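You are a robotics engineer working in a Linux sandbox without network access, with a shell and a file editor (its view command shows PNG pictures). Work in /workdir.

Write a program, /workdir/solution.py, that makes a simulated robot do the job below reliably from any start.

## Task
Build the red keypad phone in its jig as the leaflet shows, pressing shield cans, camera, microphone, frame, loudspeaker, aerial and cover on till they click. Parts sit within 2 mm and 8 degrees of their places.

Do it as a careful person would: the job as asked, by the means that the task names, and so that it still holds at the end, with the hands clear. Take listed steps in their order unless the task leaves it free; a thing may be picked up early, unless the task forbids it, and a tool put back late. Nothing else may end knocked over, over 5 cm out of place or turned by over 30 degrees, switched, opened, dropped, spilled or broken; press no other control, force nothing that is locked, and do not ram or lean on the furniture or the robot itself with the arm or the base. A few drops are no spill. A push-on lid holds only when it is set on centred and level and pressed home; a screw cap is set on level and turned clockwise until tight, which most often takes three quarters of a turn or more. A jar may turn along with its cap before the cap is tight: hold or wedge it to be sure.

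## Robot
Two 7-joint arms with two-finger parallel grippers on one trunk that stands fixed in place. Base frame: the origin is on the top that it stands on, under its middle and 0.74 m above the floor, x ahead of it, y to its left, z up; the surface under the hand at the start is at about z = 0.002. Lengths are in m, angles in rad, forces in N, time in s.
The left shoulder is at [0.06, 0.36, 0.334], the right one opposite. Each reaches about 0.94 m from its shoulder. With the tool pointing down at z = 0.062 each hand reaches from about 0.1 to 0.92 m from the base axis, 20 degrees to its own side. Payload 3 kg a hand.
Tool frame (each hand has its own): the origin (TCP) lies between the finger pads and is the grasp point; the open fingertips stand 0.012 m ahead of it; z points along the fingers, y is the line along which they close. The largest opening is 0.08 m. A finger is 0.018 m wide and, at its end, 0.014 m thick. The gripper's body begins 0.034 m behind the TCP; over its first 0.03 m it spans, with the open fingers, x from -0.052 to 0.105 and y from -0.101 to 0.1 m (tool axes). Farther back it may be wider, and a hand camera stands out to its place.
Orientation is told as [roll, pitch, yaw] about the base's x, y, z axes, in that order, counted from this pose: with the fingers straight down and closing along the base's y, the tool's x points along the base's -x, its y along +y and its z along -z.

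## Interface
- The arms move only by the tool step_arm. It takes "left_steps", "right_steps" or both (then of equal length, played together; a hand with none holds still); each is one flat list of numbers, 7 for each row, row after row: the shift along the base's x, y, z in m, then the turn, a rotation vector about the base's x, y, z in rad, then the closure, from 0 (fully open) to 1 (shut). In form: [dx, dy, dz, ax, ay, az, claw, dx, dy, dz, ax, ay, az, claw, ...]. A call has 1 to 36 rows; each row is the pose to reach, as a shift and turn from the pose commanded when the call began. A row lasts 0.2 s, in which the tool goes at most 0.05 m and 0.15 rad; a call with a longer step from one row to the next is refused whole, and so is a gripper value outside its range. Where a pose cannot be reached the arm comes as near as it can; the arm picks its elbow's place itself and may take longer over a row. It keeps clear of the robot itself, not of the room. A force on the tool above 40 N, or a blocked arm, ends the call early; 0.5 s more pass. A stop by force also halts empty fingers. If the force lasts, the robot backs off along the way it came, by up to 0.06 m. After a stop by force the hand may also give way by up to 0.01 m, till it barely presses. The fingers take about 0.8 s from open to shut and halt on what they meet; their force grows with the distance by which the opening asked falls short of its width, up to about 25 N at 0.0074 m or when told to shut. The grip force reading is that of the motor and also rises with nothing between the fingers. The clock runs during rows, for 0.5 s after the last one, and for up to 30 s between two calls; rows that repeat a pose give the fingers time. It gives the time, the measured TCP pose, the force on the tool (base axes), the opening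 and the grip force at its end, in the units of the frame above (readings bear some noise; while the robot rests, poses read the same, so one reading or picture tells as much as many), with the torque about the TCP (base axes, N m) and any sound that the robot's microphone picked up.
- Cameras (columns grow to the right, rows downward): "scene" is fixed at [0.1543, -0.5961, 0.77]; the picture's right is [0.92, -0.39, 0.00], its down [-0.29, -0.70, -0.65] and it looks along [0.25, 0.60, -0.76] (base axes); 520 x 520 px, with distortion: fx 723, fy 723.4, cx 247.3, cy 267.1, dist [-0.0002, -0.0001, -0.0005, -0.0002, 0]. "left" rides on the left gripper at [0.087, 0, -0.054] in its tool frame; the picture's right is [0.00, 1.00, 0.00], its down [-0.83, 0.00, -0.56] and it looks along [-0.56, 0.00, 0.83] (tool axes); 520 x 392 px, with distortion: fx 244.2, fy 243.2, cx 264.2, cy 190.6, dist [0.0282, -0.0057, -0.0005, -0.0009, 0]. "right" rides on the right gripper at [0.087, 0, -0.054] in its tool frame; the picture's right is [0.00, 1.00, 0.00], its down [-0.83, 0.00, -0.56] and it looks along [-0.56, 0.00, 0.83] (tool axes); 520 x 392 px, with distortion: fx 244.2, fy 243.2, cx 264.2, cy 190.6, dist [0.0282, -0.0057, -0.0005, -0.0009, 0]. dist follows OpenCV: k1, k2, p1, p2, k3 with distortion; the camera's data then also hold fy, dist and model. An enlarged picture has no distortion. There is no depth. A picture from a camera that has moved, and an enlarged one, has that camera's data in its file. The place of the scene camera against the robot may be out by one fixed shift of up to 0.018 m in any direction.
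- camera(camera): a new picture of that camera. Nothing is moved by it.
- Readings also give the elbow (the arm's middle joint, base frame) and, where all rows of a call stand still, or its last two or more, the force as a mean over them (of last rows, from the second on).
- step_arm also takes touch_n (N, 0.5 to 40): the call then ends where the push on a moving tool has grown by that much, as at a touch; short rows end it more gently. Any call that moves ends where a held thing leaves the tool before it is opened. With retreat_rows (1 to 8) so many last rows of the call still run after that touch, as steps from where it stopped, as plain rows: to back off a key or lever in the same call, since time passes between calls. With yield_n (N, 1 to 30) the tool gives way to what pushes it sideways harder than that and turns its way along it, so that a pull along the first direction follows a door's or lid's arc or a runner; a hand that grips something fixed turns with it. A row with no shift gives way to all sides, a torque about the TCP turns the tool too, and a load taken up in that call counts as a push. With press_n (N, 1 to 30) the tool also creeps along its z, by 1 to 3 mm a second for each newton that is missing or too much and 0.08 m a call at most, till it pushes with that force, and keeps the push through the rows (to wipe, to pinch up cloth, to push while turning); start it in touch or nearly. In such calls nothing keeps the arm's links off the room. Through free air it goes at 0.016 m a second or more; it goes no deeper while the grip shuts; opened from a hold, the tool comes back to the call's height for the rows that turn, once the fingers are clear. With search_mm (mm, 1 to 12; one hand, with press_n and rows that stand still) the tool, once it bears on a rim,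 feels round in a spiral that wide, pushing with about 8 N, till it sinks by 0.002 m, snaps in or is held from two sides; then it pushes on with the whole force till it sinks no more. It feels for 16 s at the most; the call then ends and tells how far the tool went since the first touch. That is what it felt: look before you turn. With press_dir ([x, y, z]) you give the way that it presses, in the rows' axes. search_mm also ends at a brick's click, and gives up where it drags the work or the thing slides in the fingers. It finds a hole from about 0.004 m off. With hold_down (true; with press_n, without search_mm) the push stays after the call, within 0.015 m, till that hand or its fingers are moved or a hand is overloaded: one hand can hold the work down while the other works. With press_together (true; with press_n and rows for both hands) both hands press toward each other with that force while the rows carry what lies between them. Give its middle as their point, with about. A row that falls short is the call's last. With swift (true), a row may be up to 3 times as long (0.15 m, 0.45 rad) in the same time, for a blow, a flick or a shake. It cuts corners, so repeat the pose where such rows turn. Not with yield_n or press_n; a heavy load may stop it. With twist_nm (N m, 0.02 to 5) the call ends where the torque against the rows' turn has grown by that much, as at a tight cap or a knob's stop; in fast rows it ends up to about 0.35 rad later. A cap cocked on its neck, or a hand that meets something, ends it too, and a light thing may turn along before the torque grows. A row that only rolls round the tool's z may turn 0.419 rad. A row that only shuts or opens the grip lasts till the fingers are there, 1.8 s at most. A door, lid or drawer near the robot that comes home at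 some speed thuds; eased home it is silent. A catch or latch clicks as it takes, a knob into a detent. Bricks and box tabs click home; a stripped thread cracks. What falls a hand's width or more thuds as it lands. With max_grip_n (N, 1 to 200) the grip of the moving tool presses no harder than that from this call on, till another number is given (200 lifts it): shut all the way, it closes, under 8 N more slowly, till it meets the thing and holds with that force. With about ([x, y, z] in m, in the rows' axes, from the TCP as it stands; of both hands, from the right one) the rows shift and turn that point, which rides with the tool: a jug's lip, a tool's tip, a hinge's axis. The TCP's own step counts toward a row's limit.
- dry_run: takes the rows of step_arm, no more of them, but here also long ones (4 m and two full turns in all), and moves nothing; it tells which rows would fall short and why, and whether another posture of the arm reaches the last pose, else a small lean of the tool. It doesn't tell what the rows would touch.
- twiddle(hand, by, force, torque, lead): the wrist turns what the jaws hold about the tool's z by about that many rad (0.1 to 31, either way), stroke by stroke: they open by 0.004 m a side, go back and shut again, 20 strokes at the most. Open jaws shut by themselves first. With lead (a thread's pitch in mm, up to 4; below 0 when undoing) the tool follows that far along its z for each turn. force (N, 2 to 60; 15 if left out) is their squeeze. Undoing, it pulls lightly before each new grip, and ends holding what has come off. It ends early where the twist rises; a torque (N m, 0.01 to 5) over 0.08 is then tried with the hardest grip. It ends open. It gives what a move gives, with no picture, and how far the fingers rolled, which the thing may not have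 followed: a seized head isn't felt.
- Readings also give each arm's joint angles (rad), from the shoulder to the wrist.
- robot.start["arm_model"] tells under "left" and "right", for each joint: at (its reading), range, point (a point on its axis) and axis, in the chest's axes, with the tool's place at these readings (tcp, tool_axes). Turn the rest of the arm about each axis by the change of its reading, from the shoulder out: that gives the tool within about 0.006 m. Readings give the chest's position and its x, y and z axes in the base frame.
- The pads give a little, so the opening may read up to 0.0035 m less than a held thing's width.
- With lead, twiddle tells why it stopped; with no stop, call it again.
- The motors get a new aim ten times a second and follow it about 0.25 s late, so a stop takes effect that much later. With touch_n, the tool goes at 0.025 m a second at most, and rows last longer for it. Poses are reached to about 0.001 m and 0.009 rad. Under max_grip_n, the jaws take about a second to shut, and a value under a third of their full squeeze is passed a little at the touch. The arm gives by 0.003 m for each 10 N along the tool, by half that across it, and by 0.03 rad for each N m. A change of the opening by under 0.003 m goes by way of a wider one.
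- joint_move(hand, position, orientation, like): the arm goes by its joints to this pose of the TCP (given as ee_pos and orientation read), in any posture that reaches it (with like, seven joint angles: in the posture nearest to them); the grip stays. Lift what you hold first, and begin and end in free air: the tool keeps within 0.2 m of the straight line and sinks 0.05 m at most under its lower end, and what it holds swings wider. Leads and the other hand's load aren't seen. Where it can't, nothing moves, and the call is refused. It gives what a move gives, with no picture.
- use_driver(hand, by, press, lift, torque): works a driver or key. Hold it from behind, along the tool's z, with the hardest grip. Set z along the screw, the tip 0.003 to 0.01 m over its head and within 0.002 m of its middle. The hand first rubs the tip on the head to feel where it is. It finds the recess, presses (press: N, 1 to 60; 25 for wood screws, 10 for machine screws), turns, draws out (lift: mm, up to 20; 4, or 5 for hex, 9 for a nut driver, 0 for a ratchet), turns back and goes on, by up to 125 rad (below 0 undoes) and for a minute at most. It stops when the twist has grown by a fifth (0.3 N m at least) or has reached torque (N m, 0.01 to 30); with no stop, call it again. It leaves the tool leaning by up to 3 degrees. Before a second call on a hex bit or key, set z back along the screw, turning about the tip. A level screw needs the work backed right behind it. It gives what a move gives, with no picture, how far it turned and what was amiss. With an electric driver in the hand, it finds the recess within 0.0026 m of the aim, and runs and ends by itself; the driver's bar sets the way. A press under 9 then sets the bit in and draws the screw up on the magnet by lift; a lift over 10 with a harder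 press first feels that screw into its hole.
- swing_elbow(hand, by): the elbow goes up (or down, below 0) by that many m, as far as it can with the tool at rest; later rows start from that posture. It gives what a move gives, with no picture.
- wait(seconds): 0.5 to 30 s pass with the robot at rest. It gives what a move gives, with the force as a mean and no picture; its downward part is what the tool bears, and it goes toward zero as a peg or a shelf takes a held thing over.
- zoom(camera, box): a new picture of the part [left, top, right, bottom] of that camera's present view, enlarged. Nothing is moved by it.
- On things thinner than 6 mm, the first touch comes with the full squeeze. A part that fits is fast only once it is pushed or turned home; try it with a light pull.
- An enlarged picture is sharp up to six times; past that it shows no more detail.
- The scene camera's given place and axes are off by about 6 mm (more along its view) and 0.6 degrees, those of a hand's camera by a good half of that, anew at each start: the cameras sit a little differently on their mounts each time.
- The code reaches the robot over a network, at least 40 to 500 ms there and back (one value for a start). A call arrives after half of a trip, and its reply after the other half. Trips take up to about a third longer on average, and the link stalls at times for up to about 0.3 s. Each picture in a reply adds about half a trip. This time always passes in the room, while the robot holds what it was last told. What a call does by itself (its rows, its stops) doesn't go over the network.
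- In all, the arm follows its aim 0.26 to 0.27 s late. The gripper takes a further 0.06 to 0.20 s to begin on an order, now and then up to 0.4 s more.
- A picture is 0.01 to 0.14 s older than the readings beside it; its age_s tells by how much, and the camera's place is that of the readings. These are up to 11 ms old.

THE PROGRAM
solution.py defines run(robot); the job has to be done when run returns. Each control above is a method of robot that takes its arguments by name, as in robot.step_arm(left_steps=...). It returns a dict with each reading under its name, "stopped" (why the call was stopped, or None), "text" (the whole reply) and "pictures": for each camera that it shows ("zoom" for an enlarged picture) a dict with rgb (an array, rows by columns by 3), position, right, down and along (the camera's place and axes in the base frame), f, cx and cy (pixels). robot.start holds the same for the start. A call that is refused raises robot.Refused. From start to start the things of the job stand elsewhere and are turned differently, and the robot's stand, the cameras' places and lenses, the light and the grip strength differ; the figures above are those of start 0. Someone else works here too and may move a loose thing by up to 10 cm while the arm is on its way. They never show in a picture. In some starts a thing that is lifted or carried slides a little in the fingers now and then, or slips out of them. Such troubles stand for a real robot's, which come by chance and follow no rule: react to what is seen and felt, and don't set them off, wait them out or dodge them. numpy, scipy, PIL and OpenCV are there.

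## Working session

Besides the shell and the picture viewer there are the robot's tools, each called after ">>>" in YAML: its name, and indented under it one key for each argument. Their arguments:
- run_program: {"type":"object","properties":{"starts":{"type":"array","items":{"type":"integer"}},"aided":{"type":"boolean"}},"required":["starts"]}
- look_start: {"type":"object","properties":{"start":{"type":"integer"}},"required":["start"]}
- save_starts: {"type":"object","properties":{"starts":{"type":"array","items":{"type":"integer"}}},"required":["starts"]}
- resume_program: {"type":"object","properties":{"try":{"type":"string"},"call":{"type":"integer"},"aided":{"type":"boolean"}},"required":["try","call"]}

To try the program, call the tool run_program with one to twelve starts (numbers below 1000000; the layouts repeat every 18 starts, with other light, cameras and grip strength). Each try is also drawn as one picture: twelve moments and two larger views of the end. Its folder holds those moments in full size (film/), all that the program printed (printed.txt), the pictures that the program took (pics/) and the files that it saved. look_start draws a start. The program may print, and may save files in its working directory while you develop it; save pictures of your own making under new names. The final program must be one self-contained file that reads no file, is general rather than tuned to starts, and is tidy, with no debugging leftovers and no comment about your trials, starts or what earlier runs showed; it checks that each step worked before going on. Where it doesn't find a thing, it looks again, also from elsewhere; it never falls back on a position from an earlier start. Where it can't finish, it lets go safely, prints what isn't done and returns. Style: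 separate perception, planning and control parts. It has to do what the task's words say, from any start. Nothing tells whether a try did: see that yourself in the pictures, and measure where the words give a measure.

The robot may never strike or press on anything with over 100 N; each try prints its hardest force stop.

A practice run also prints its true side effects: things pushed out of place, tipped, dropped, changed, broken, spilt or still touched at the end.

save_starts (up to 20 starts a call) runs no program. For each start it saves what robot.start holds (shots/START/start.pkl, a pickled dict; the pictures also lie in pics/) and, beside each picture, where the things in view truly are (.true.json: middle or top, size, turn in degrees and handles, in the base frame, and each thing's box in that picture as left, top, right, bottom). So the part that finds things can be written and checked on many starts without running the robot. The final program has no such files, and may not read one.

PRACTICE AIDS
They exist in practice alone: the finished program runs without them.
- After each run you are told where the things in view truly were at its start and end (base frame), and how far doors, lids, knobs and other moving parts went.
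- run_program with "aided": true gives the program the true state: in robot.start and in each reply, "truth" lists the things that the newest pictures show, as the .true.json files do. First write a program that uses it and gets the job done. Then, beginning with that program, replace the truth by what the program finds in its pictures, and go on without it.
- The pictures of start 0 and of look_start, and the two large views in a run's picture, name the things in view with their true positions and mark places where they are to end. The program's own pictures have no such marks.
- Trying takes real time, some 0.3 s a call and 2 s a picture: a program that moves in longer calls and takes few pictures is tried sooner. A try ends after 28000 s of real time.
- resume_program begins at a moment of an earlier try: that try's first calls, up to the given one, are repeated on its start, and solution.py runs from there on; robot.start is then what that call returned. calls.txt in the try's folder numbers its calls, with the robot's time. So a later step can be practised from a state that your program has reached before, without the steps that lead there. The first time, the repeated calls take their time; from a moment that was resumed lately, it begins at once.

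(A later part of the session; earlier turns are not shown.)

```bash
cd /workdir; cat src/a_base.py src/b_models.py
```

```text
"""Builds the red keypad phone in its jig.

Lengths are in millimetres and angles in radians; only the calls to the robot use metres.
Sections: geometry, part models, perception, planning, control, the job.
"""
import itertools
from dataclasses import dataclass, field, replace

import cv2
import numpy as np
from scipy.ndimage import binary_opening, distance_transform_edt, gaussian_filter1d, label, map_coordinates
from scipy.optimize import least_squares
from scipy.sparse.csgraph import dijkstra
from scipy.spatial.transform import Rotation

# ======================================================================================
# Geometry: poses are 4 x 4 matrices
# ======================================================================================

UP = np.array([0.0, 0.0, 1.0])
FINGERS_DOWN = np.diag([-1.0, 1.0, -1.0, 1.0])


def pose(position=(0, 0, 0), turn=(0, 0, 0)):
    """Pose from a position and a rotation vector."""
    T = np.eye(4)
    T[:3, :3] = cv2.Rodrigues(np.array(turn, float))[0]
    T[:3, 3] = position
    return T


def flat(x, y, z=0.0, yaw=0.0):
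    return pose((x, y, z), (0, 0, yaw))


def inverse(T):
    out = np.eye(4)
    out[:3, :3] = T[:3, :3].T
    out[:3, 3] = -T[:3, :3].T @ T[:3, 3]
    return out


def apply(T, points):
    return np.asarray(points, float) @ T[:3, :3].T + T[:3, 3]


def shifted(T, shift):
    """T moved along the base axes."""
    out = T.copy()
    out[:3, 3] += shift
    return out


def raised(T, height):
    return shifted(T, (0, 0, height))


def at_height(T, z):
    return raised(T, z - T[2, 3])


def rotvec(R):
    return Rotation.from_matrix(R[:3, :3]).as_rotvec()


def yaw_of(T):
    return np.arctan2(T[1, 0] - T[0, 1], T[0, 0] + T[1, 1])


def tilt_of(T):
    return np.arccos(np.clip(T[2, 2], -1, 1))


def levelled(T):
    return flat(*T[:3, 3], yaw_of(T))


def wrap(angle, period=2 * np.pi):
    return (angle + period / 2) % period - period / 2


def unit(v):
    return v / np.maximum(np.linalg.norm(v, axis=-1, keepdims=True), 1e-12)


def tool_down(x, y, z, yaw):
    return flat(x, y, z, yaw) @ FINGERS_DOWN


def between(A, B, share):
    """Pose on the straight way from A to B."""
    T = pose(turn=share * rotvec(B[:3, :3] @ A[:3, :3].T)) @ A
    T[:3, 3] = A[:3, 3] + share * (B[:3, 3] - A[:3, 3])
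    return T


# ======================================================================================
# Part models: flat patches stacked from the bottom up, as seen from above.
# A part's origin is the middle of its underside, and its +y points to the phone's top.
# ======================================================================================


def box(x, y, width, length, radius=0.0):
    """Counter-clockwise outline of a rectangle with rounded corners."""
    outline = []
    for quarter, (sx, sy) in enumerate([(1, 1), (-1, 1), (-1, -1), (1, -1)]):
        for angle in (quarter + np.linspace(0, 1, 7 if radius else 1)) * np.pi / 2:
            outline.append([x + sx * (width / 2 - radius) + radius * np.cos(angle),
                            y + sy * (length / 2 - radius) + radius * np.sin(angle)])
    return np.array(outline)


def disc(x, y, diameter):
    angles = np.linspace(0, 2 * np.pi, 32, endpoint=False)
    return np.c_[x + diameter / 2 * np.cos(angles), y + diameter / 2 * np.sin(angles)]


@dataclass
class Patch:
    outline: np.ndarray
    z: float
    colour: tuple = None  # None: an opening
    foot: float = None  # the patch tops a block that reaches down to here
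    lip: float = None  # height of a recess's edge


def pocket(outer, inner, top, floor, rim_colour, floor_colour):
    """A rim with a chamfered lead-in round a recess."""
    return [Patch(outer, top, rim_colour), Patch(inner, floor, floor_colour, lip=top - 1)]


def log_colour(rgb):
    return np.log(np.asarray(rgb, np.float32) + 20)


class Model:
    """The shape and look of a thing: a height map, sample points on its edges and on its faces."""

    CELL = 0.2

    def __init__(self, patches, symmetry=1):
        self.patches, self.symmetry = patches, symmetry
        corners = np.vstack([p.outline for p in patches])
        self.size = np.r_[np.ptp(corners, axis=0), max(p.z for p in patches)]
        self.radius = np.linalg.norm(corners, axis=1).max()
        self.corner = corners.min(0) - 2
        self.labels = np.full(np.ceil((self.size[1::-1] + 4) / self.CELL).astype(int), -1, np.int32)
        for i, patch in enumerate(patches):
            cells = np.round((patch.outline - self.corner) / self.CELL * 16).astype(np.int32)
            cv2.fillPoly(self.labels, [cells], i, shift=4)
        self.known = np.array([p.colour is not None for p in patches] + [False])
        self.heights = np.where(self.known, [p.z for p in patches] + [0], -np.inf)
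        self.colours = log_colour([p.colour or (0, 0, 0) for p in patches] + [(0, 0, 0)])
        self.points, self.normals, self.contrasts, self.owners = self._edge_samples()
        self.face_points, self.face_owners = self._face_samples()
        self.template = self._template()

    def label_at(self, xy):
        cells = np.round((xy[..., :2] - self.corner) / self.CELL).astype(int)
        cells = np.clip(cells, 0, np.array(self.labels.shape[::-1]) - 1)
        return self.labels[cells[..., 1], cells[..., 0]]

    def height_at(self, xy):
        return self.heights[self.label_at(xy)]

    def _edge_samples(self):
        samples = []
        for i, patch in enumerate(self.patches):
            ring = np.vstack([patch.outline, patch.outline[:1]])
            along = np.r_[0, np.cumsum(np.linalg.norm(np.diff(ring, axis=0), axis=1))]
            count = int(max(12, along[-1] / np.clip(self.radius / 14, 0.5, 2.5)))
            at = (np.arange(count) + 0.5) * along[-1] / count
            side = np.searchsorted(along, at) - 1
            tangent = unit(ring[side + 1] - ring[side])
            xy = ring[side] + tangent * (at - along[side])[:, None]
            normal = np.c_[tangent[:, 1], -tangent[:, 0]]
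            inner, outer = self.label_at(xy - 0.35 * normal), self.label_at(xy + 0.35 * normal)
            contrast = self.colours[i] - self.colours[outer]
            signed = self.known[i] & self.known[outer] & (np.linalg.norm(contrast, axis=1) > 0.4)
            contrast = unit(contrast) * signed[:, None]
            keep = (inner == i) & (outer < i)
            for z in [patch.lip or patch.z] + ([] if patch.foot is None else [patch.foot]):
                rows = np.c_[xy, np.full(count, z), normal, np.zeros(count), contrast, np.full(count, i)]
                samples.append(rows[keep])
        samples = np.vstack(samples)
        return samples[:, :3], samples[:, 3:6], samples[:, 6:9], samples[:, 9].astype(int)

    def _face_samples(self):
        step = self.radius / 22
        xy = np.mgrid[-self.radius:self.radius:step, -self.radius:self.radius:step].reshape(2, -1).T
        labels = self.label_at(xy)
        keep = self.known[labels]
        for shift in ((1, 0), (0, 1), (-1, 0), (0, -1)):
            keep &= self.label_at(xy + np.array(shift) * max(0.4, step / 3)) == labels
        return np.c_[xy, self.heights[labels]][keep], labels[keep]

    def _template(self):
        """A few edge points with their normals, and a few face points with their colours, for a coarse search."""
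        def spread(chosen, count):
            chosen = np.flatnonzero(chosen)
            return chosen[np.unique(np.linspace(0, len(chosen) - 1, count).astype(int))] if len(chosen) else chosen

        upper = np.array([self.patches[i].foot != z for i, z in zip(self.owners, self.points[:, 2])])
        broad = np.array([np.ptp(p.outline, axis=0).min() > self.radius / 20 + 0.45 for p in self.patches])
        marked = (self.contrasts.any(1) | ~self.known[self.owners]) & broad[self.owners]
        edges = np.r_[spread(upper & (self.owners == 0), 36), spread(upper & marked, 24)]
        shades, shade_of = np.unique(self.colours[self.face_owners], axis=0, return_inverse=True)
        shares = np.sqrt(np.bincount(shade_of.ravel()))
        faces = np.concatenate([spread(shade_of.ravel() == i, round(24 * share / shares.sum()))
                                for i, share in enumerate(shares)])
        return self.points[edges], self.normals[edges], self.face_points[faces], shades, shade_of.ravel()[faces]

    def turned_to(self, T, yaw):
        """Of the poses that look the same as T, the one nearest to the yaw."""
        turn = wrap(yaw - yaw_of(T))
        return T @ flat(0, 0, 0, turn - wrap(turn, 2 * np.pi / self.symmetry) if self.symmetry else turn)

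    def rim(self, T):
        """Points round the thing's lower and upper outline."""
        return apply(T, self.points[self.owners == 0])

    def hides(self, points, eye):
        """Whether the thing stands between the points and the eye; all in its own frame."""
        rays = eye - points
        rises = np.array([0.5, 1.0, 1.7, 2.6, 3.8, 5.5, 8.0])[:, None, None]
        probes = points + rays / np.maximum(rays[:, 2:], 1.0) * rises
        return np.any(self.height_at(probes) > probes[..., 2] + 0.3, axis=0)


RED, BLACK, GOLD, STEEL = (125, 42, 38), (48, 50, 52), (185, 152, 78), (180, 178, 168)
GREEN, WHITE, CHIP = (46, 92, 72), (188, 188, 178), (40, 42, 40)


def jig_model():
    patches = [Patch(box(0, 0, 91.8, 161.8, 6), 9.45, (154, 151, 142))]
    for sx, sy in itertools.product((-1, 1), repeat=2):
        for thickness, top in ((4.6, 12.4), (2.4, 14.5)):
            patches += [Patch(box(sx * (32 - thickness / 2), sy * 58.3, thickness, 12), top, BLACK, foot=10),
                        Patch(box(sx * 21.4, sy * (69 - thickness / 2), 12, thickness), top, BLACK, foot=10)]
    return Model(patches, symmetry=2)


def tray_model(width):
    return Model([Patch(box(0, 0, width, 146, 8), 4, (150, 155, 155))], symmetry=2)


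def shell_model():
    return Model(
        [Patch(box(0, 0, 54, 128, 4.5), 7.5, RED, foot=0.3), Patch(box(0, 0, 50.8, 124.8, 3), 1.2, RED, lip=6.5)]
        + pocket(box(0, 17.1, 47.6, 63.6, 2.5), box(0, 17.1, 43.7, 59.6, 0.8), 4.8, 1.2, RED, RED)
        + pocket(box(0, 54.3, 18.2, 10.2, 2.5), box(0, 54.3, 15.6, 7.6, 1.3), 4.8, 1.2, RED, RED)
        + [Patch(box(0, 18.6, 37.9, 50.8, 0.8), 1.4, (40, 41, 35)), Patch(box(0, 54.3, 9.6, 1.5, 0.7), 1.3, BLACK),
           Patch(box(0, -38.6, 42.6, 40.7), 0.6)])


def earpiece_model():
    return Model([Patch(box(0, 0, 15, 7, 1), 2.6, BLACK, foot=0), Patch(box(0, 0, 8, 5, 0.6), 2.8, STEEL),
                  Patch(box(-5.7, 0, 1.4, 4), 2.9, GOLD), Patch(box(5.7, 0, 1.4, 4), 2.9, GOLD)], symmetry=2)


def display_model():
    return Model([Patch(box(0, 0, 43, 59, 0.8), 2.4, (142, 140, 130), foot=0),
                  Patch(box(0, 13.2, 26, 9), 2.45, WHITE), Patch(box(0, -19.8, 24, 17.6), 2.45, (160, 105, 48)),
                  Patch(box(0, -24.6, 16, 3.7), 3.2, GOLD)])


def keypad_model():
    domes = [Patch(disc(x, y, 4.3), 4.7, (132, 132, 121)) for x in (-15, 0, 15) for y in (1.7, -4.4, -11, -17.6)]
    return Model([Patch(box(0, 0, 49.7, 46.8, 3), 4.5, (180, 180, 170), foot=2.4),
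                  Patch(box(-17, 14, 9.5, 10.7, 2.5), 4.7, (70, 131, 90)),
                  Patch(box(17, 14, 9.5, 10.7, 2.5), 4.7, (167, 81, 76))] + domes)


def board_model():
    chips = [(-9, 29, 17.7, 13.5, 2.4), (13.5, 29, 8.5, 6.4, 2.4), (-12, 6, 9.2, 9.2, 1.7), (3, 7, 6.2, 7.2, 1.7),
             (-16, -44, 6.1, 6.1, 1.7)]
    contacts = [Patch(box(x, y, 1.3, 4.2), 3.5, GOLD) for x in (-2.5, 0, 2.5) for y in (-18.3, -25.3)]
    return Model(
        [Patch(box(0, 0, 50, 124, 3), 1.0, GREEN, foot=0)]
        + pocket(box(0, 50, 11.4, 11.4, 1.8), box(0, 50, 8.9, 8.9, 0.6), 3.6, 1.0, STEEL, GREEN)
        + pocket(box(14, -53, 9.8, 9.8, 2.2), box(14, -53, 7.5, 7.5, 1.2), 2.5, 1.0, STEEL, GREEN)
        + [Patch(box(-9, 29, 22.1, 18, 1), 2.3, STEEL), Patch(box(-9, 29, 20.6, 16.4, 0.4), 1, GREEN, lip=2.7),
           Patch(box(13.5, 29, 13.1, 10.9, 1), 2.3, STEEL), Patch(box(13.5, 29, 11.6, 9.4, 0.4), 1, GREEN, lip=2.7)]
        + [Patch(box(x, y, w, h), z, CHIP) for x, y, w, h, z in chips]
        + [Patch(box(15, 4.1, 4, 6), 2.1, STEEL), Patch(box(-6.1, -54.9, 8, 6), 2.8, STEEL),
           Patch(box(0, -21.8, 17, 27, 0.5), 3.3, STEEL), Patch(box(0, -21.8, 10.9, 12.8), 3.45, CHIP)] + contacts)


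def can_model(width, length, height):
    holes = [Patch(disc(sx * width / 4, sy * length / 4, 1.05), height, BLACK) for sx in (-1, 1) for sy in (-1, 1)]
    return Model([Patch(box(0, 0, width - 0.15, length - 0.15, 1.2), height - 0.2, STEEL, foot=0)] + holes, symmetry=2)


def microphone_model():
    return Model([Patch(box(0, 0, 7, 7, 0.9), 2.1, (58, 96, 144), foot=0), Patch(disc(0, 0, 4.35), 2.3, GOLD)],
                 symmetry=4)


def camera_model():
    return Model([Patch(box(0, 0, 8.4, 8.4, 0.4), 3.6, BLACK, foot=0), Patch(disc(0, 0, 6.4), 5.6, BLACK),
                  Patch(disc(0, 0, 3.2), 5.7, (40, 60, 95))], symmetry=4)


def frame_model():
    rims = [(box(-14.5, 52.3, 10, 16, 2), box(-14.5, 52.3, 7.8, 13.8, 1), 6.3),
            (box(15.8, 53.9, 13, 12, 2), box(15.8, 53.9, 10.8, 9.8, 1), 6.3),
            (disc(-8, 26, 27.1), disc(-8, 26, 24.6), 6.4), (disc(15, 20, 12.9), disc(15, 20, 10.8), 5.5),
            (box(0, -19.1, 43.2, 58.2, 2.5), box(0, -19.1, 40.8, 55.8, 1), 6.4),
            (box(0, -54.7, 42.8, 12, 2), box(0, -54.7, 40.8, 9.9, 1), 5.5)]
    return Model(
        [Patch(box(0, 0, 50, 124, 3), 6.6, BLACK, foot=0.3), Patch(box(0, 0, 47.4, 121.6, 2), 3.8, BLACK, lip=6.9)]
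        + [patch for outer, inner, top in rims for patch in pocket(outer, inner, top, 3.8, BLACK, BLACK)]
        + [Patch(box(0, 50, 12, 12), 3.8), Patch(box(0, -22, 16, 26.1), 3.8),
           Patch(np.array([(8.1, -12.6), (12.1, -9), (8.1, -9)]), 3.85, WHITE)]
        + [Patch(box(x, 6.9, 1.9, 3.8), 4, GOLD) for x in (-15, -11.5, -8)])


def aerial_model():
    bars = [(-10.4, 2.5, 14), (-12, -2.5, 11), (-10.4, 0, 8), (-2, 0, 4.8)]
    posts = [(-16.8, 0, 6), (-7, -1.25, 3.5), (-3.9, 1.25, 3.5)]
    trace = [box(s * x, s * y, w, 1.1) for x, y, w in bars for s in (-1, 1)]
    trace += [box(s * x, s * y, 1.1, h) for x, y, h in posts for s in (-1, 1)]
    return Model([Patch(box(0, 0, 40, 9, 1), 4, BLACK, foot=0)] + [Patch(t, 4.1, (175, 124, 85)) for t in trace],
                 symmetry=2)


def motor_model():
    return Model([Patch(disc(0, 0, 10), 2.8, STEEL, foot=0), Patch(disc(0, 0, 7.2), 3.1, (181, 160, 75))], symmetry=0)


def loudspeaker_model():
    return Model([Patch(disc(0, 0, 24), 4, BLACK, foot=0), Patch(disc(0, 0, 15), 5.3, STEEL)], symmetry=0)


def sim_model():
    outline = np.array([(7.5, -12.5), (7.5, 9.5), (4.5, 12.5), (-7.5, 12.5), (-7.5, -12.5)])
    return Model([Patch(outline, 0.8, (207, 179, 64), foot=0)])


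def torch_model():
    return Model([Patch(box(0, 0, 10, 9, 1), 5.6, WHITE, foot=0), Patch(disc(0, 0, 3), 5.8, (196, 184, 102))],
                 symmetry=2)


def jack_model():
    pads = [Patch(box(x, y, 1.1, 2.2), 5.1, (210, 165, 80)) for x in (-2, 2) for y in (-3, 3)]
    return Model([Patch(box(0, 0, 7, 13, 0.5), 5, (194, 114, 59), foot=0)] + pads, symmetry=2)


def battery_model():
    contacts = [Patch(box(x, 23.6, 2.3, 6.3), 6.6, GOLD) for x in (-15, -11.5, -8)]
    return Model([Patch(box(0, 0, 40, 55, 0.8), 6.5, (48, 70, 104), foot=0),
                  Patch(box(0, 22.5, 38, 8.3), 6.55, WHITE)] + contacts)


def cover_model():
    slots = [Patch(box(-7.8, 26.2 + 3.2 * k, w, 1.2, 0.6), 11.6, BLACK) for k, w in
             ((-2, 12), (-1, 17), (0, 19), (1, 17), (2, 12))]
    return Model([Patch(box(0, 0, 54, 128, 4.5), 10.7, RED, foot=0), Patch(box(0, 50.2, 13, 13, 3), 11.6, BLACK),
                  Patch(disc(15, 54.1, 7), 11.6, WHITE)] + slots)
```

```bash
cd /workdir; cat src/b_parts.py; cat dev/lib.py dev/devlog.py dev/devrun.py dev/off.py dev/ed.py
```

```text
# ======================================================================================
# The build, in the leaflet's order
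# ======================================================================================

TABLE_TOP, MAT_TOP, TRAY_TOP = 0.0, 2.0, 6.0
ACROSS, ALONG = 0, 1  # the part's axis along which the fingers close


@dataclass
class Grip:
    axis: int
    tip: float  # height of the fingertips over the part's underside
    shifts: tuple = (0,)  # of the fingers along the gripped sides
    squeeze: float = 3.0


@dataclass
class Press:
    spot: tuple  # on the part
    axis: int
    force: float  # the most that it bears, in newtons


@dataclass(eq=False)
class Thing:
    name: str
    model: Model
    rest: float = MAT_TOP  # the usual height of its underside
    pose: np.ndarray = None
    leads: list = field(default_factory=list)  # further places where it may be

    @property
    def place(self):
        return self.pose


@dataclass(eq=False)
class Part(Thing):
    host: Thing = None
    seat: tuple = None  # in the host's frame
    grips: list = None
    press: Press = None
    tray: Thing = None
    fitted: bool = False
    failed_grasps: list = field(default_factory=list)

    @property
    def place(self):
        """Where it belongs."""
        fitted = isinstance(self.host, Part) and self.host.fitted
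        return levelled(self.host.pose if fitted else self.host.place) @ flat(*self.seat)


def phone_kit():
    """The jig, the two trays and the parts."""
    jig = Thing("jig", jig_model())
    wide, small = Thing("wide tray", tray_model(236)), Thing("small tray", tray_model(186))
    parts = []

    def add(name, model, tray, host, seat, grips, press=None, on_stand=13.1):
        parts.append(Part(name, model, on_stand if tray else MAT_TOP, None, [], host, seat, grips, press, tray))
        return parts[-1]

    spread = (0, -15, 15, -30, 30)
    shell = add("front shell", shell_model(), None, jig, (0, 0, 10), [Grip(ACROSS, 1.5, spread)])
    add("earpiece", earpiece_model(), small, shell, (0, 54.3, 1.7), [Grip(ACROSS, 0.6, (-4.8, 4.8))])
    add("display", display_model(), wide, shell, (0, 17.1, 1.9), [Grip(ALONG, 0.7), Grip(ACROSS, 0.5)])
    add("keypad", keypad_model(), wide, shell, (0, -38.5, 0.2), [Grip(ACROSS, 2.7), Grip(ALONG, 2.7)])
    board = add("circuit board", board_model(), wide, shell, (0, 0, 5.0), [Grip(ACROSS, -0.5, spread[:3])])
    add("small shield can", can_model(15, 13, 2.6), small, board, (13.5, 29, 1.1),
        [Grip(ALONG, 0.4), Grip(ACROSS, 0.4)], Press((0, 0, 2.4), ALONG, 14), on_stand=11.3)
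    add("large shield can", can_model(24, 20, 2.6), None, board, (-9, 29, 1.1),
        [Grip(ALONG, 0.5, (0, -5, 5)), Grip(ACROSS, 0.5, (0, -5, 5))], Press((0, 0, 2.4), ALONG, 14))
    add("microphone", microphone_model(), small, board, (14, -53, 1.1),
        [Grip(ACROSS, 0, (5, -5)), Grip(ALONG, 0, (5, -5))], Press((0, 0, 2.3), ACROSS, 12))
    add("camera", camera_model(), small, board, (0, 50, 1.1),
        [Grip(ACROSS, 1), Grip(ALONG, 1)], Press((0, 0, 5.7), ACROSS, 12))
    frame = add("inner frame", frame_model(), None, board, (0, 0, 1.1),
                [Grip(ACROSS, 2.5, spread)], Press((0, -1, 3.8), ACROSS, 18))
    add("aerial", aerial_model(), small, frame, (0, -54.7, 3.8),
        [Grip(ALONG, 1.6), Grip(ACROSS, 1.6)], Press((0, 0, 4.1), ACROSS, 5))
    add("vibration motor", motor_model(), small, frame, (15, 20, 3.8), [Grip(ALONG, 0.4)])
    add("loudspeaker", loudspeaker_model(), small, frame, (-8, 26, 3.8),
        [Grip(ALONG, 1.6), Grip(ACROSS, 1.6)], Press((0, 0, 5.3), ALONG, 10))
    add("SIM card", sim_model(), small, frame, (0, -22, 2.6),
        [Grip(ALONG, -1.2, squeeze=2), Grip(ACROSS, -3, squeeze=2)])
    add("torch", torch_model(), small, frame, (15.8, 53.9, 3.8), [Grip(ACROSS, 2.8), Grip(ALONG, 2.8)])
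    add("earphone jack", jack_model(), small, frame, (-14.5, 52.3, 3.8), [Grip(ACROSS, 2.5), Grip(ALONG, 2.5)])
    add("battery", battery_model(), None, frame, (0, -19.1, 3.8), [Grip(ACROSS, 3.3), Grip(ALONG, 3.3)])
    add("back cover", cover_model(), None, shell, (0, 0, 7.5),
        [Grip(ACROSS, 4, spread)], Press((0, 0, 10.7), ALONG, 25))
    return jig, [wide, small], parts


import glob,pickle,sys,time
for f in sorted(glob.glob('/workdir/src/[a-z]_*.py')): exec(compile(open(f).read(),f,'exec'))
from PIL import Image
sys.path.insert(0,'/workdir/dev')
from mont import mont
np.set_printoptions(suppress=True,linewidth=170,precision=2)
D=np.radians
def eye0():
    e=Eye(); e.mount=NOMINAL_MOUNT@pose((.78,.56,-4.66),np.array([-1.54,-3.38,2.88])/1000); return e
def loadview(f,eye,bias=(-1.04,-.63,-.15,1.08e-3,.69e-3,-.21e-3)):
    p=pickle.load(open(f,'rb')); C=np.eye(4); C[:3,:3]=Rotation.from_matrix(np.array([p['right'],p['down'],p['along']]).T).as_matrix(); C[:3,3]=np.array(p['position'])*1000
    b=np.array(bias); C[:3,:3]=pose(turn=-b[3:])[:3,:3]@C[:3,:3]; C[:3,3]-=b[:3]
    v=View(p,eye,C@inverse(NOMINAL_MOUNT),1000*p.get('width',.08)); v.name=f.split('/')[-1]; return v
def rgb(v,g=1): return (255*(np.clip(np.exp(v.image)-20,0,255)/255)**(1/g)).astype('u1')
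def overlay(v,items,g=1,cover=()):
    im=rgb(v,g).copy()
    for m,T in items:
        t=Trace(m,T,v,.6,cover); o,w=t.nearest(.25)
        for u,wi in zip(t.pixels,w): cv2.circle(im,(int(u[0]*16),int(u[1]*16)),18,(0,255,0) if wi>.4 else (255,0,255),-1,cv2.LINE_AA,4)
    return im
def desc(T): return '%.2f %.2f %.2f yaw %.1f tilt %.1f'%(*T[:3,3],np.degrees(yaw_of(T)),np.degrees(tilt_of(T)))
def loadv2(f,eye):
    p=pickle.load(open(f,'rb')); v=View(p,eye,p['tool'],1000*p['width']); v.name=f.split('/')[-1]; return v
def ortho(v,T,x0,x1,y0,y1,z,res=.1):
    g=np.mgrid[y1:y0:-res,x0:x1:res]; P=apply(T,np.dstack([g[1],g[0],np.full(g[0].shape,z)])); px=v.project(P)
    ok=np.all((px>0)&(px<PICTURE-1),-1); return v.sample(px),ok
def log(*a): print(*a)
NAMES={'front shell':'shell','keypad':'keypad','display':'display','earpiece':'earpiece','circuit board':'board','vibration motor':'motor','earphone jack':'jack','torch module':'torch','sim card':'sim','phone battery':'battery','large shield can':'lcan','small shield can':'scan','phone camera':'camera','microphone':'microphone','inner frame':'frame','round loudspeaker':'speaker','aerial':'aerial','back cover':'cover'}
def survey(k):
    s=pickle.load(open(f'/workdir/surveys/{k}.pkl','rb')); eyes={'left':Eye(),'right':Eye()}
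    s['V']=[]
    for st in s['st']:
        e=eyes[st['side']]; e.balance(st['views'][4]['rgb']); s['V'].append([View(d,e,d['tool'],1000*d['width']) for d in st['views']])
    return s
def sheet_rgb(sh,g=1): 
    im=np.clip(np.exp(sh.image)-20,0,255)*sh.valid[...,None]; return np.ascontiguousarray(np.uint8(255*(im/255)**(1/g)).transpose(1,0,2)[::-1,::-1])
def truth_poses(s):
    out={}
    for n,t in s['truth'].items():
        if n in NAMES: out[NAMES[n]]=flat(t['centre'][0]*1000,t['centre'][1]*1000,t['foot_top_z'][0]*1000,D(t['yaw']))
    return out
M=dict(shell=shell_model(),earpiece=earpiece_model(),display=display_model(),keypad=keypad_model(),board=board_model(),scan=can_model(15,13,2.6),lcan=can_model(24,20,2.6),microphone=microphone_model(),camera=camera_model(),frame=frame_model(),aerial=aerial_model(),motor=motor_model(),speaker=loudspeaker_model(),sim=sim_model(),torch=torch_model(),jack=jack_model(),battery=battery_model(),cover=cover_model())
SHORT=dict(zip(['front shell','earpiece','display','keypad','circuit board','small shield can','large shield can','microphone','camera','inner frame','aerial','vibration motor','loudspeaker','SIM card','torch','earphone jack','battery','back cover'],M))
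def keep(*a,**k): pass
def kept(f):
    d=pickle.load(open(f,'rb')); vs=[]
    for v in d['views']:
        e=Eye(); e.mount=v['mount']; e.focal_gain=v['gain']; vs.append(View(dict(v,rgb=cv2.imdecode(v['jpg'],1)),e,v['tool'],v['opening']))
    d['views']=vs; return d


import pickle, time
np.set_printoptions(suppress=True,linewidth=170,precision=2)
D=np.radians
def desc(T): return '%.2f %.2f %.2f yaw %.1f tilt %.1f'%(*T[:3,3],np.degrees(yaw_of(T)),np.degrees(tilt_of(T)))
def log(*a): print(*a)
_kept=[0]
def keep(name,views,**data):
    _kept[0]+=1
    vs=[dict(jpg=cv2.imencode('.jpg',np.uint8(np.clip(np.exp(v.image)-19.5,0,255)),[1,97])[1],f=v.focal,cx=v.centre[0],cy=v.centre[1],tool=v.tool,opening=v.opening,mount=v.eye.mount,gain=v.eye.focal_gain) for v in views]
    pickle.dump(dict(views=vs,**data),open('%03d_%s.pkl'%(_kept[0],name.replace(' ','_')),'wb'))

# ---- dev only: checkpoints and resuming ----
import copy, zlib
RESUME = None
_calls = [0]
_call = Link.call
def _counted(self, control, **a):
    r = _call(self, control, **a); _calls[0] += 1
    if r.get('heard'): log('      heard', r['heard'], 'at call', _calls[0], control)
    if r.get('stopped'): log('      stopped', r['stopped'], 'at call', _calls[0], control)
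    for t in r.get('truth') or []: TRUTH[t['name']] = t
    return r
TRUTH = {}
Link.call = _counted
_install = Builder.install
def _save(b):
    things = [b.bench.jig, *b.bench.trays, *b.bench.parts]
    g = b.bench.ground
    st = dict(calls=_calls[0], start={k: v for k, v in b.start.items() if k != 'pictures'}, sounds=b.link.sounds,
              reply={k: v for k, v in b.link.reply.items() if k != 'pictures'},
              things={t.name: {k: v for k, v in vars(t).items() if k in ('pose', 'leads', 'fitted', 'failed_grasps', 'stand')} for t in things},
              stands=[([t.name for t in things if t.model is m][0], T) for m, T in b.bench.stands],
              ground=(g.blue, g.green, g.blue_mat, g.green_mat), room=(b.room.far_wall, b.room.left_wall, b.room.heights.astype('f4')),
              hands=[dict(eye=vars(h.eye), other=h.planner.other, asked_opening=h.asked_opening, reluctance=h.reluctance, unfit=h in b.arms.unfit) for h in b.arms.hands])
    open('state_%04d.pk' % _calls[0], 'wb').write(zlib.compress(pickle.dumps(st), 1))
def _saving(self, part):
    _save(self); log(' -- try', part.name, 'call', _calls[0], 'real %.0f' % (time.time() - _t0))
    return _install(self, part)
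Builder.install = _saving
_init = Builder.__init__
def _keeping(self, robot):
    _init(self, robot); self.start = robot.start
Builder.__init__ = _keeping
_t0 = time.time()
def restore(path, robot=None):
    st = pickle.loads(zlib.decompress(open(path, 'rb').read()))
    class R: start = st['start']
    b = Builder(R); b.link.robot = robot; b.link.reply = st['reply']; b.link.sounds = st['sounds']; _calls[0] = st['calls']
    things = {t.name: t for t in [b.bench.jig, *b.bench.trays, *b.bench.parts]}
    for n, d in st['things'].items(): vars(things[n]).update(d)
    b.bench.stands = [(things[n].model, T) for n, T in st['stands']]
    g = b.bench.ground = Ground([]) if False else Ground.__new__(Ground)
    g.points = np.dstack([np.moveaxis(np.indices(g.SHAPE), 0, -1) * g.CELL + g.CORNER, np.full(g.SHAPE, MAT_TOP)])
    g.blue, g.green, g.blue_mat, g.green_mat = st['ground']; b.room.furnish(*st['room'])
    for h, d in zip(b.arms.hands, st['hands']):
        vars(h.eye).update(d['eye']); h.planner.other = d['other']; h.asked_opening = d['asked_opening']; h.reluctance = d['reluctance']
        if d['unfit']: b.arms.unfit.append(h)
    b.arms.choose_parking(b.bench.jig.pose[:2, 3])
    return b
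_run = run
def run(robot):
    if not RESUME: return _run(robot)
    b = restore(RESUME, robot); b.build(); b.finish()
# offline: restore a checkpoint
exec(open('/workdir/dev/lib.py').read())
exec(open('/workdir/dev/devrun.py').read())
def state(k,which=-1):
    fs=sorted(glob.glob(f'/workdir/runs/03[46]_start{k}/state_*.pk'))+sorted(glob.glob(f'/workdir/runs/039_start{k}/state_*.pk'))
    return restore(fs[which]) if fs else None
def sub(f,a,b,n=1):
    f='/workdir/src/'+f if '/' not in f else f
    s=open(f).read(); assert a in s,(f,a); open(f,'w').write(s.replace(a,b) if n==0 else s.replace(a,b,n))
def cut(f,a,b,new):
    f='/workdir/src/'+f if '/' not in f else f
    s=open(f).read(); i=s.index(a); j=len(s) if b is None else s.index(b,i); open(f,'w').write(s[:i]+new+s[j:])
```

```bash
cd /workdir; cat src/c_see.py src/d_find.py
```

```text
# ======================================================================================
# Perception: hand cameras
# ======================================================================================

PICTURE = np.array([520, 392])
NOMINAL_FOCAL = 244.0
NOMINAL_MOUNT = np.array([[0, -0.8271, -0.5621, 86.5], [1, 0, 0, 0], [0, -0.5621, 0.8271, -53.7], [0, 0, 0, 1]])
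MAT_BLUE = np.array([46, 107, 130])


def is_blue(rgb):
    red, green, blue = np.moveaxis(np.asarray(rgb, np.float32), -1, 0)
    return (blue > 1.8 * red) & (green > 1.7 * red) & (blue > green) & (blue > 30)


def is_green(rgb):
    red, green, blue = np.moveaxis(np.asarray(rgb, np.float32), -1, 0)
    return (green > 1.35 * red) & (green > 1.08 * blue) & (green > 30)


class Eye:
    """A hand camera: how it sits on its tool, and how its reported place differs from the tool's readings."""

    def __init__(self):
        self.mount = NOMINAL_MOUNT.copy()
        self.focal_gain = 1.0
        self.colour_gain = np.ones(3)
        self.differences, self.blues = [], np.zeros((0, 3))

    def balance(self, rgb):
        """Sets the colour gains by the blue mat, where the picture shows some of it."""
        pixels = rgb[::6, ::6]
        self.blues = np.vstack([self.blues, pixels[is_blue(pixels)]])
        if len(self.blues) > 200:
            self.colour_gain = MAT_BLUE / np.median(self.blues, axis=0)

    def tool_pose(self, picture, reading):
        """The tool's pose from the camera's reported place, which is steadier than the reading."""
        camera = np.eye(4)
        axes = np.array([picture["right"], picture["down"], picture["along"]]).T
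        camera[:3, :3], camera[:3, 3] = Rotation.from_matrix(axes).as_matrix(), 1000 * np.array(picture["position"])
        expected = reading @ NOMINAL_MOUNT
        self.differences.append(np.r_[camera[:3, 3] - expected[:3, 3], rotvec(camera @ inverse(expected))])
        bias = np.mean(self.differences, axis=0)
        camera[:3, :3] = pose(turn=-bias[3:])[:3, :3] @ camera[:3, :3]
        return shifted(camera, -bias[:3]) @ inverse(NOMINAL_MOUNT)


class View:
    """One enlarged picture, with the pose of the tool and the opening of the fingers at the time."""

    def __init__(self, picture, eye, tool, opening):
        self.image = log_colour(picture["rgb"] * eye.colour_gain)
        self.focal, self.centre = picture["f"], np.array([picture["cx"], picture["cy"]])
        self.eye, self.tool, self.opening = eye, tool, opening

    @property
    def camera(self):
        return self.tool @ self.eye.mount

    def project(self, points):
        local = apply(inverse(self.camera), points)
        return local[..., :2] / np.maximum(local[..., 2:], 1.0) * self.focal * self.eye.focal_gain + self.centre

    def pixel_size(self, point):
        return np.linalg.norm(point - self.camera[:3, 3]) / self.focal

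    def sees(self, points, margin=3):
        """Whether the points lie in the picture, and not behind a finger."""
        pixels = self.project(points)
        inside = np.all((pixels > margin) & (pixels < PICTURE - 1 - margin), axis=-1)
        start = self.eye.mount[:3, 3]
        rays = apply(inverse(self.tool), points) - start
        half = self.opening / 2
        for side, (width, thickness, z0, z1) in itertools.product((-1, 1), [(9.5, 15, -12, 12.3), (14, 32, -45, -8)]):
            corners = np.array([[-width, side * (half + 0.6), z0], [width, side * (half + thickness), z1]])
            crossings = (corners.reshape(2, *[1] * (rays.ndim - 1), 3) - start) / (rays + 1e-9)
            enter, leave = crossings.min(0).max(-1), crossings.max(0).min(-1)
            inside &= (enter > leave) | (enter > 0.995)
        return inside

    def sample(self, pixels, blur=0.0):
        image = cv2.GaussianBlur(self.image, (0, 0), blur) if blur > 0.6 else self.image
        return cv2.remap(image, pixels.astype(np.float32), None, cv2.INTER_LINEAR, borderMode=cv2.BORDER_REPLICATE)

    def shows(self, test, points):
        """Whether the points, in rows and columns, are in view and their colour passes the test."""
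        return self.sees(points) & test(np.exp(self.sample(self.project(points), 0.8)) - 20)


# ======================================================================================
# Perception: fitting a model's edges to pictures
# ======================================================================================

LEVEL = np.array([50, 50, 1e-3, 1e-5, 1e-5, 1.0])  # how far a fit may go: shift along and turn about x, y, z
UPRIGHT = np.array([50, 50, 50, 1e-5, 1e-5, 1.0])
FREE = np.array([50, 50, 50, 1.0, 1.0, 1.0])


class Trace:
    """The strength of the picture's edges along short lines across a model's visible edges."""

    HALF = 14
    FAINT = 0.025

    def __init__(self, model, T, view, reach, cover=()):
        eye = view.camera[:3, 3]
        points = apply(T, model.points)
        seen = view.sees(points) & ~model.hides(model.points, apply(inverse(T), eye))
        for other, place in cover:
            seen &= ~other.hides(apply(inverse(place), points), apply(inverse(place), eye))
        self.view, self.index, points = view, np.flatnonzero(seen), points[seen]
        self.pixels = view.project(points)
        outward = model.normals[seen] @ T[:3, :3].T
        along = unit(view.project(points + 0.1 * np.cross(T[:3, 2], outward)) - self.pixels)
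        self.across = along[:, ::-1] * [1, -1]
        self.across *= np.sign(np.sum(self.across * (view.project(points + 0.1 * outward) - self.pixels), 1))[:, None]
        self.pixel_size = view.pixel_size(T[:3, 3])
        self.step = max(0.7, reach / self.pixel_size / (self.HALF - 3))
        self.offsets = np.arange(-self.HALF, self.HALF + 1) * self.step
        local = apply(inverse(view.camera), points)
        slope = np.c_[self.across * view.focal, -np.sum(self.across * (self.pixels - view.centre), 1)] / local[:, 2:]
        slope = slope @ view.camera[:3, :3].T
        self.jacobian = np.c_[slope, np.cross(points - T[:3, 3], slope)]
        self.strength = np.zeros((len(points), len(self.offsets)))
        if len(points):
            lines = self.pixels[:, None] + self.across[:, None] * self.offsets[:, None]
            sideways = np.array([-1.5, 0, 1.5])[:, None, None, None] * self.step * along[:, None]
            taps = view.sample((lines + sideways).reshape(-1, len(self.offsets), 2), 0.5 * self.step)
            gradient = gaussian_filter1d(taps.reshape(3, *lines.shape[:2], 3).mean(0), 1.0, axis=1, order=1)
            contrast = model.contrasts[seen][:, None]
            signed = np.maximum(-np.sum(gradient * contrast, -1), 0)
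            self.strength = np.where(contrast.any(-1), signed, np.linalg.norm(gradient, axis=-1))

    def peaks(self):
        """Per line, 0 to 1 at each local peak of the edge strength, and 0 elsewhere."""
        s = self.strength
        peak = (s >= np.roll(s, 1, 1)) & (s > np.roll(s, -1, 1))
        peak[:, [0, -1]] = False
        return peak * s**2 / (s**2 + self.FAINT**2) * np.sqrt(s / (s.max(1, keepdims=True, initial=0) + 1e-9))

    def nearest(self, window):
        """Per line, the offset in pixels and the weight of the best edge within about the window."""
        spread = max(window / self.pixel_size, 1.5)
        merit = self.peaks() * np.exp(-0.5 * (self.offsets / spread) ** 2)
        rows, best = np.arange(len(merit)), np.clip(merit.argmax(1), 1, 2 * self.HALF - 1)
        before, here, after = (self.strength[rows, best + k] for k in (-1, 0, 1))
        between_steps = np.clip((before - after) / (2 * (before - 2 * here + after) - 1e-9), -0.5, 0.5)
        return self.offsets[best] + between_steps * self.step, merit[rows, best]


def moved(T, change):
    """T shifted and turned about its own origin, in base axes."""
    out = pose(turn=change[3:]) @ T
    out[:3, 3] = T[:3, 3] + change[:3]
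    return out


def sweep(model, T, views, reach, cover=()):
    """The best pose on a grid of shifts and turns within the thing's own plane."""
    steps = np.linspace(-reach, reach, 11)
    turns = steps * min(1 / model.radius, 0.2 / reach) if model.symmetry else [0.0]
    grid = np.array(list(itertools.product(steps, steps, turns)))
    changes = np.c_[grid[:, :2] @ T[:3, :2].T, grid[:, 2:] * T[:3, 2]]
    score = -1e-3 * np.linalg.norm(grid, axis=1)
    for view in views:
        trace = Trace(model, T, view, 1.3 * reach, cover)
        merit = gaussian_filter1d(trace.peaks(), 1.2, axis=1, mode="constant")
        cells = np.round(changes @ trace.jacobian.T / trace.step).astype(int) + trace.HALF
        score += merit[np.arange(len(merit)), np.clip(cells, 0, 2 * trace.HALF)].sum(1)
    return moved(T, changes[score.argmax()])


@dataclass
class Fit:
    pose: np.ndarray
    support: float  # share of the visible edges that the pictures show
    likeness: float  # share of the visible faces that have their colour
    visible: float  # share of the edges in view

    @property
    def score(self):
        return self.support * self.likeness


def fit(model, T, views, reach=3.0, freedom=LEVEL, cover=(), axes=np.eye(4)):
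    """Refines a pose that is out by up to about reach. The freedom is given along the axes."""
    start, spin = T, np.kron(np.eye(2), axes[:3, :3])
    stiffness = spin @ np.diag((freedom * [1, 1, 1, 1, 1, 1 if model.symmetry else 1e-3]) ** -2) @ spin.T
    while reach > 0.7:
        T = sweep(model, T, views, reach, cover)
        reach /= 3
    for window in (0.7, 0.5, 0.35, 0.25):
        rows, targets, weights = [], [], []
        for view in views:
            trace = Trace(model, T, view, 2.5 * window, cover)
            offsets, merit = trace.nearest(window)
            noise = max(0.25, 0.8 * trace.pixel_size) / trace.pixel_size
            rows.append(trace.jacobian / noise), targets.append(offsets / noise), weights.append(merit)
        rows, targets, weights = np.vstack(rows), np.concatenate(targets), np.concatenate(weights)
        gone = np.r_[T[:3, 3] - start[:3, 3], rotvec(T @ inverse(start))]
        change = np.zeros(6)
        for _ in range(4):
            w = weights / (1 + (targets - rows @ change) ** 2) / 4
            change = np.linalg.solve(rows.T * w @ rows + stiffness, rows.T * w @ targets - stiffness @ gone)
        T = moved(T, change)
    visible = len(weights) / len(model.points) / len(views)
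    return Fit(T, float(weights.mean()) if len(weights) else 0.0, likeness(model, T, views, cover), visible)


def colour_match(seen, expected):
    """0 to 1: how alike two log colours are. Brightness counts for little."""
    difference = seen - expected
    brightness = difference.mean(-1)
    tint = difference - brightness[..., None]
    return 1 / (1 + (np.sum(tint**2, -1) / 0.25**2 + brightness**2 / 0.6**2) ** 2 / 4)


def likeness(model, T, views, cover=()):
    matches = []
    points = apply(T, model.face_points)
    for view in views:
        eye = view.camera[:3, 3]
        seen = view.sees(points) & ~model.hides(model.face_points, apply(inverse(T), eye))
        for other, place in cover:
            seen &= ~other.hides(apply(inverse(place), points), apply(inverse(place), eye))
        if seen.any():
            colours = view.sample(view.project(points[seen])[None], 1.0)[0]
            matches.append(colour_match(colours, model.colours[model.face_owners[seen]]))
    return float(np.concatenate(matches).mean()) if matches else 0.0


def along_sight(T, view, rise):
    """T moved along the line of sight until it is higher by the rise."""
    ray = T[:3, 3] - view.camera[:3, 3]
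    return shifted(T, ray * rise / ray[2])


def resolve(model, T, views, cover=(), heights=(0, -4, 4, -8, 8, -12, 12)):
    """The pose from several pictures, given one that suits the first but may be at a wrong height or slope."""
    starts = [along_sight(T, views[0], h) for h in heights if -3 < T[2, 3] + h < 32]
    fits = []
    for start in starts or [T]:
        fits.append(fit(model, fit(model, start, views, 2.0, UPRIGHT, cover).pose, views, 0.7, FREE, cover))
        if fits[-1].support > 0.75:
            break
    return max(fits, key=lambda f: f.score)


def calibrate(model, T, views):
    """Sets the mount and the focal length of the camera by pictures of a thing whose height is known."""
    eye, height = views[0].eye, T[2, 3]

    def place(unknowns):
        eye.mount, eye.focal_gain = NOMINAL_MOUNT @ pose(unknowns[:3], unknowns[3:6]), 1 + unknowns[6]
        return flat(*unknowns[7:9], height, unknowns[9])

    def misses(unknowns):
        there = place(unknowns)
        out = [w * np.sum(across * (view.project(apply(there, points)) - pixels), 1)
               for view, points, pixels, across, w in edges]
        return np.concatenate([*out, unknowns[:7] / [8, 8, 8, 0.02, 0.02, 0.02, 0.004]])

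    unknowns = np.r_[np.zeros(7), T[:2, 3], yaw_of(T)]
    for reach, rises in ((8.0, (0, -2.5, 2.5, -5, 5, -7.5, 7.5)), (2.0, (0, -1.5, 1.5)), (0.7, (0,))):
        edges, T = [], place(unknowns)
        for view in views:
            alone = max((fit(model, along_sight(T, view, rise), [view], reach, UPRIGHT) for rise in rises),
                        key=lambda f: f.support)
            trace = Trace(model, alone.pose, view, 0.7)
            offsets, merit = trace.nearest(0.3)
            pixels = trace.pixels + trace.across * offsets[:, None]
            weight = merit * trace.pixel_size / 0.25 * (alone.support > 0.55)
            edges.append((view, model.points[trace.index], pixels, trace.across, weight))
        unknowns = least_squares(misses, unknowns, loss="soft_l1", x_scale="jac").x
    return fit(model, place(unknowns), views, 0.7)
# ======================================================================================
# Perception: searching for a model anywhere in the pictures from one camera place
# ======================================================================================


class Sheet:
    """The pictures from one camera place, laid out on a level plane. Rows run along y, columns along x."""

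    PLANE = 10.0
    DIRECTIONS = 8

    def __init__(self, views, middle, half_size, cell):
        self.views, self.cell, self.eye = views, cell, views[0].camera[:3, 3]
        self.corner = np.array(middle[:2]) - half_size
        size = np.ceil(2 * np.broadcast_to(half_size, 2) / cell / 8).astype(int) * 8
        self.image, self.valid = np.zeros((*size[::-1], 3), np.float32), np.zeros(size[::-1], bool)
        corners = np.float32([(0, 0), (size[0], 0), size, (0, size[1])]) / 4 + np.float32(size) * 3 / 8
        coarse = self.ground(np.moveaxis(np.mgrid[3.5:size[1]:8, 3.5:size[0]:8][::-1], 0, -1))
        for view in views:
            seen = np.kron(view.sees(coarse, margin=6), np.ones((8, 8), bool))
            warp = cv2.getPerspectiveTransform(corners, np.float32(view.project(self.ground(corners))))
            self.image[seen] = cv2.warpPerspective(view.image, warp, tuple(map(int, size)), borderMode=cv2.BORDER_REPLICATE,
                                                   flags=cv2.INTER_LINEAR | cv2.WARP_INVERSE_MAP)[seen]
            self.valid |= seen
        self.levels = {}

    def ground(self, cells):
        xy = self.corner + cells * self.cell
        return np.concatenate([xy, np.full((*xy.shape[:-1], 1), self.PLANE)], axis=-1)

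    def level(self, shrink):
        """The sheet at a coarser scale, and per direction how clear an edge lies at or next to each cell."""
        if shrink not in self.levels:
            image = cv2.resize(self.image, None, fx=1 / shrink, fy=1 / shrink, interpolation=cv2.INTER_AREA)
            valid = cv2.erode(np.uint8(self.valid[::shrink, ::shrink]), np.ones((3, 3)))
            gx, gy = (cv2.Sobel(image, cv2.CV_32F, k, 1 - k, scale=1 / 8) for k in (1, 0))
            xx, xy, yy = ((a * b).sum(-1) for a, b in ((gx, gx), (gx, gy), (gy, gy)))
            edges = []
            for angle in np.arange(self.DIRECTIONS) * 2 * np.pi / self.DIRECTIONS:
                along = (xx - yy) * np.float32(np.cos(angle)) + 2 * xy * np.float32(np.sin(angle))
                edge = np.maximum(along / (xx + yy + 0.045**2), 0) * valid
                edges.append(np.uint8(40 * edge + 60 * cv2.dilate(edge, np.ones((3, 3)))))
            self.levels[shrink] = image, valid, edges
        return self.levels[shrink]

    def maps(self, model, cells_per_radius):
        """The scale that suits the model, and at that scale the maps of edges and of the model's colours."""
        shrink = int(np.clip(2 ** np.round(np.log2(model.radius / cells_per_radius / self.cell)), 1, 8))
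        image, valid, edges = self.level(shrink)
        return shrink, edges, [np.uint8(100 * colour_match(image, shade) * valid) for shade in model.template[3]]

    def direction(self, normals):
        angles = np.arctan2(normals[..., 1], normals[..., 0])
        return np.round(angles / np.pi * self.DIRECTIONS).astype(int) % self.DIRECTIONS

    def search(self, model, rest, count):
        """The likeliest level poses of a thing whose underside is at about the height rest, with their scores."""
        shrink, edges, faces = self.maps(model, 22)
        rows, columns = edges[0].shape
        top = rest + model.patches[0].z
        scale = (self.eye[2] - self.PLANE) / (self.eye[2] - top) / self.cell / shrink
        pad = int(model.radius * scale) + 2
        edges, faces = ([np.pad(m, pad).astype(np.uint16) for m in maps] for maps in (edges, faces))
        points, normals, spots, _, shade_of = model.template

        def total(maps, which, offsets):
            sums = np.zeros((rows, columns), np.uint16)
            for k, (x, y) in zip(which, np.round(offsets[:, :2] * scale).astype(int) + pad):
                sums += maps[k][y:y + rows, x:x + columns]
            return sums.astype(np.float32) / (100 * len(which))

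        period = 2 * np.pi / model.symmetry if model.symmetry else 1e-3
        best, yaws = np.zeros((2, rows, columns), np.float32)
        for yaw in np.linspace(0, period, int(period * model.radius * scale / 2.2) + 1, endpoint=False):
            turn = flat(0, 0, 0, yaw)
            score = total(edges, self.direction(apply(turn, normals)), apply(turn, points))
            score *= total(faces, shade_of, apply(turn, spots))
            yaws[score > best] = yaw
            np.maximum(best, score, out=best)
        found = []
        for _ in range(count):
            row, column = np.unravel_index(best.argmax(), best.shape)
            ray = self.ground(np.array([column, row]) * shrink + (shrink - 1) / 2) - self.eye
            middle = self.eye + ray * (top - self.eye[2]) / ray[2]
            found.append((float(best[row, column]), flat(*middle[:2], rest, yaws[row, column])))
            cv2.circle(best, (int(column), int(row)), int(0.6 * model.radius * scale) + 1, 0, -1)
        return found

    def rate(self, model, maps, turns, places):
        """Scores for many poses, given as rotation matrices (n, 3, 3) and positions (n, 3)."""
        shrink, edges, faces = maps
        points, normals, spots, _, shade_of = model.template

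        def cells(local):
            rays = local @ turns.transpose(0, 2, 1) + (places - self.eye)[:, None]
            xy = self.eye[:2] + rays[..., :2] * (self.PLANE - self.eye[2]) / rays[..., 2:]
            return ((xy - self.corner) / self.cell + 0.5) / shrink

        def mean(layers, which, at):
            at = np.clip(at.astype(int), 0, np.array(layers[0].shape[::-1]) - 1)
            return np.array(layers)[which, at[..., 1], at[..., 0]].mean(1) / 100

        at = cells(points)
        along = cells(points + np.cross(UP, normals)) - at
        return mean(edges, self.direction(along[..., ::-1] * [1, -1]), at) * mean(faces, shade_of, cells(spots))


def close_sheet(view, model, T, spare):
    """A sheet of one picture, round a thing at T."""
    eye = view.camera[:3, 3]
    stretch = (eye[2] - Sheet.PLANE) / (eye[2] - T[2, 3] - model.size[2])
    return Sheet([view], eye + stretch * (T[:3, 3] - eye), stretch * (model.radius + spare), model.radius / 44)


def hunt(model, T, views, cover=()):
    """The pose of a thing that may lie aslant near T, by trying many poses and narrowing down on the best."""
    random = np.random.default_rng(0)
    sheets = [close_sheet(view, model, T, 25) for view in views]
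    ray = T[:3, 3] - sheets[0].eye
    spread = np.array([1.0, 1.0, 6.0, 0.35, 0.35, 0.15])
    guesses = random.normal(0, spread, (6000, 6)) + [0, 0, 3, 0, 0, 0]
    for detail, rounds in ((11, (0.4, 0.3, 0.2)), (22, (0.15, 0.1, 0.06))):
        maps = [sheet.maps(model, detail) for sheet in sheets]
        for share in rounds:
            turns = Rotation.from_rotvec(guesses[:, 3:]).as_matrix() @ T[:3, :3]
            places = T[:3, 3] + guesses[:, :3] + guesses[:, 2:3] * [*ray[:2] / ray[2], 0]
            places += model.size[2] * (T[:3, 2] - turns[:, :, 2])
            score = np.prod([sheet.rate(model, m, turns, places) for sheet, m in zip(sheets, maps)], axis=0)
            best = np.argsort(-score)[:150]
            guesses = np.vstack([guesses[best], np.repeat(guesses[best], 12, 0) + random.normal(0, share * spread, (1800, 6))])
    fits = []
    for i in best[::25]:
        start = pose(places[i])
        start[:3, :3] = turns[i]
        fits.append(fit(model, fit(model, start, views, 1.0, FREE, cover).pose, views, 0.7, FREE, cover))
    return max(fits, key=lambda f: f.score)


def measure(model, T, views, cover=()):
    """The pose of a thing near T from two pictures, the steeper one first."""
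    result = resolve(model, T, views, cover)
    if model.symmetry == 1 and model.radius < 20:
        turned = fit(model, result.pose @ flat(0, 0, 0, np.pi), views, 0.7, FREE, cover)
        result = max(result, turned, key=lambda f: f.support)
    if result.support < 0.65 and model.radius < 20:
        result = max(result, resolve(model, T @ flat(0, 0, 0, np.pi / 2), views, cover), key=lambda f: f.score)
    if result.support < 0.65:
        result = max(result, hunt(model, T, views, cover), key=lambda f: f.score)
    return result


def laid_flat(model, T, views, levels, cover=()):
    """A pose that is level but for noise, fitted as level, and on one of the levels if it is near that."""
    if tilt_of(T) > max(0.025, 0.7 / model.radius):
        return T
    T = fit(model, levelled(T), views, 0.7, UPRIGHT, cover).pose
    rise = min(np.array(levels) - T[2, 3], key=abs)
    return fit(model, along_sight(T, views[-1], rise), views[-1:], 0.7, LEVEL, cover).pose if abs(rise) < 1 else T


def measure_held(model, view, held):
    """Fits a part in the fingers, in the tool's frame. As they close it may ride up, but hardly across."""
    freedom = np.array([0.2, 1, 3, 0.1, 0.1, 0.3]) if model.radius < 25 else np.array([3, 3, 3, 0.05, 0.05, 0.1])
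    fits = []
    for rise, reach in ((0, 1.5), (-1.5, 1.5), (1.5, 1.5), (0, 4)):
        fits.append(fit(model, view.tool @ pose((0, 0, rise)) @ held, [view], reach, freedom, axes=view.tool))
        if fits[-1].support > 0.7:
            break
    best = max(fits, key=lambda f: f.support)
    return replace(best, pose=inverse(view.tool) @ best.pose)
```

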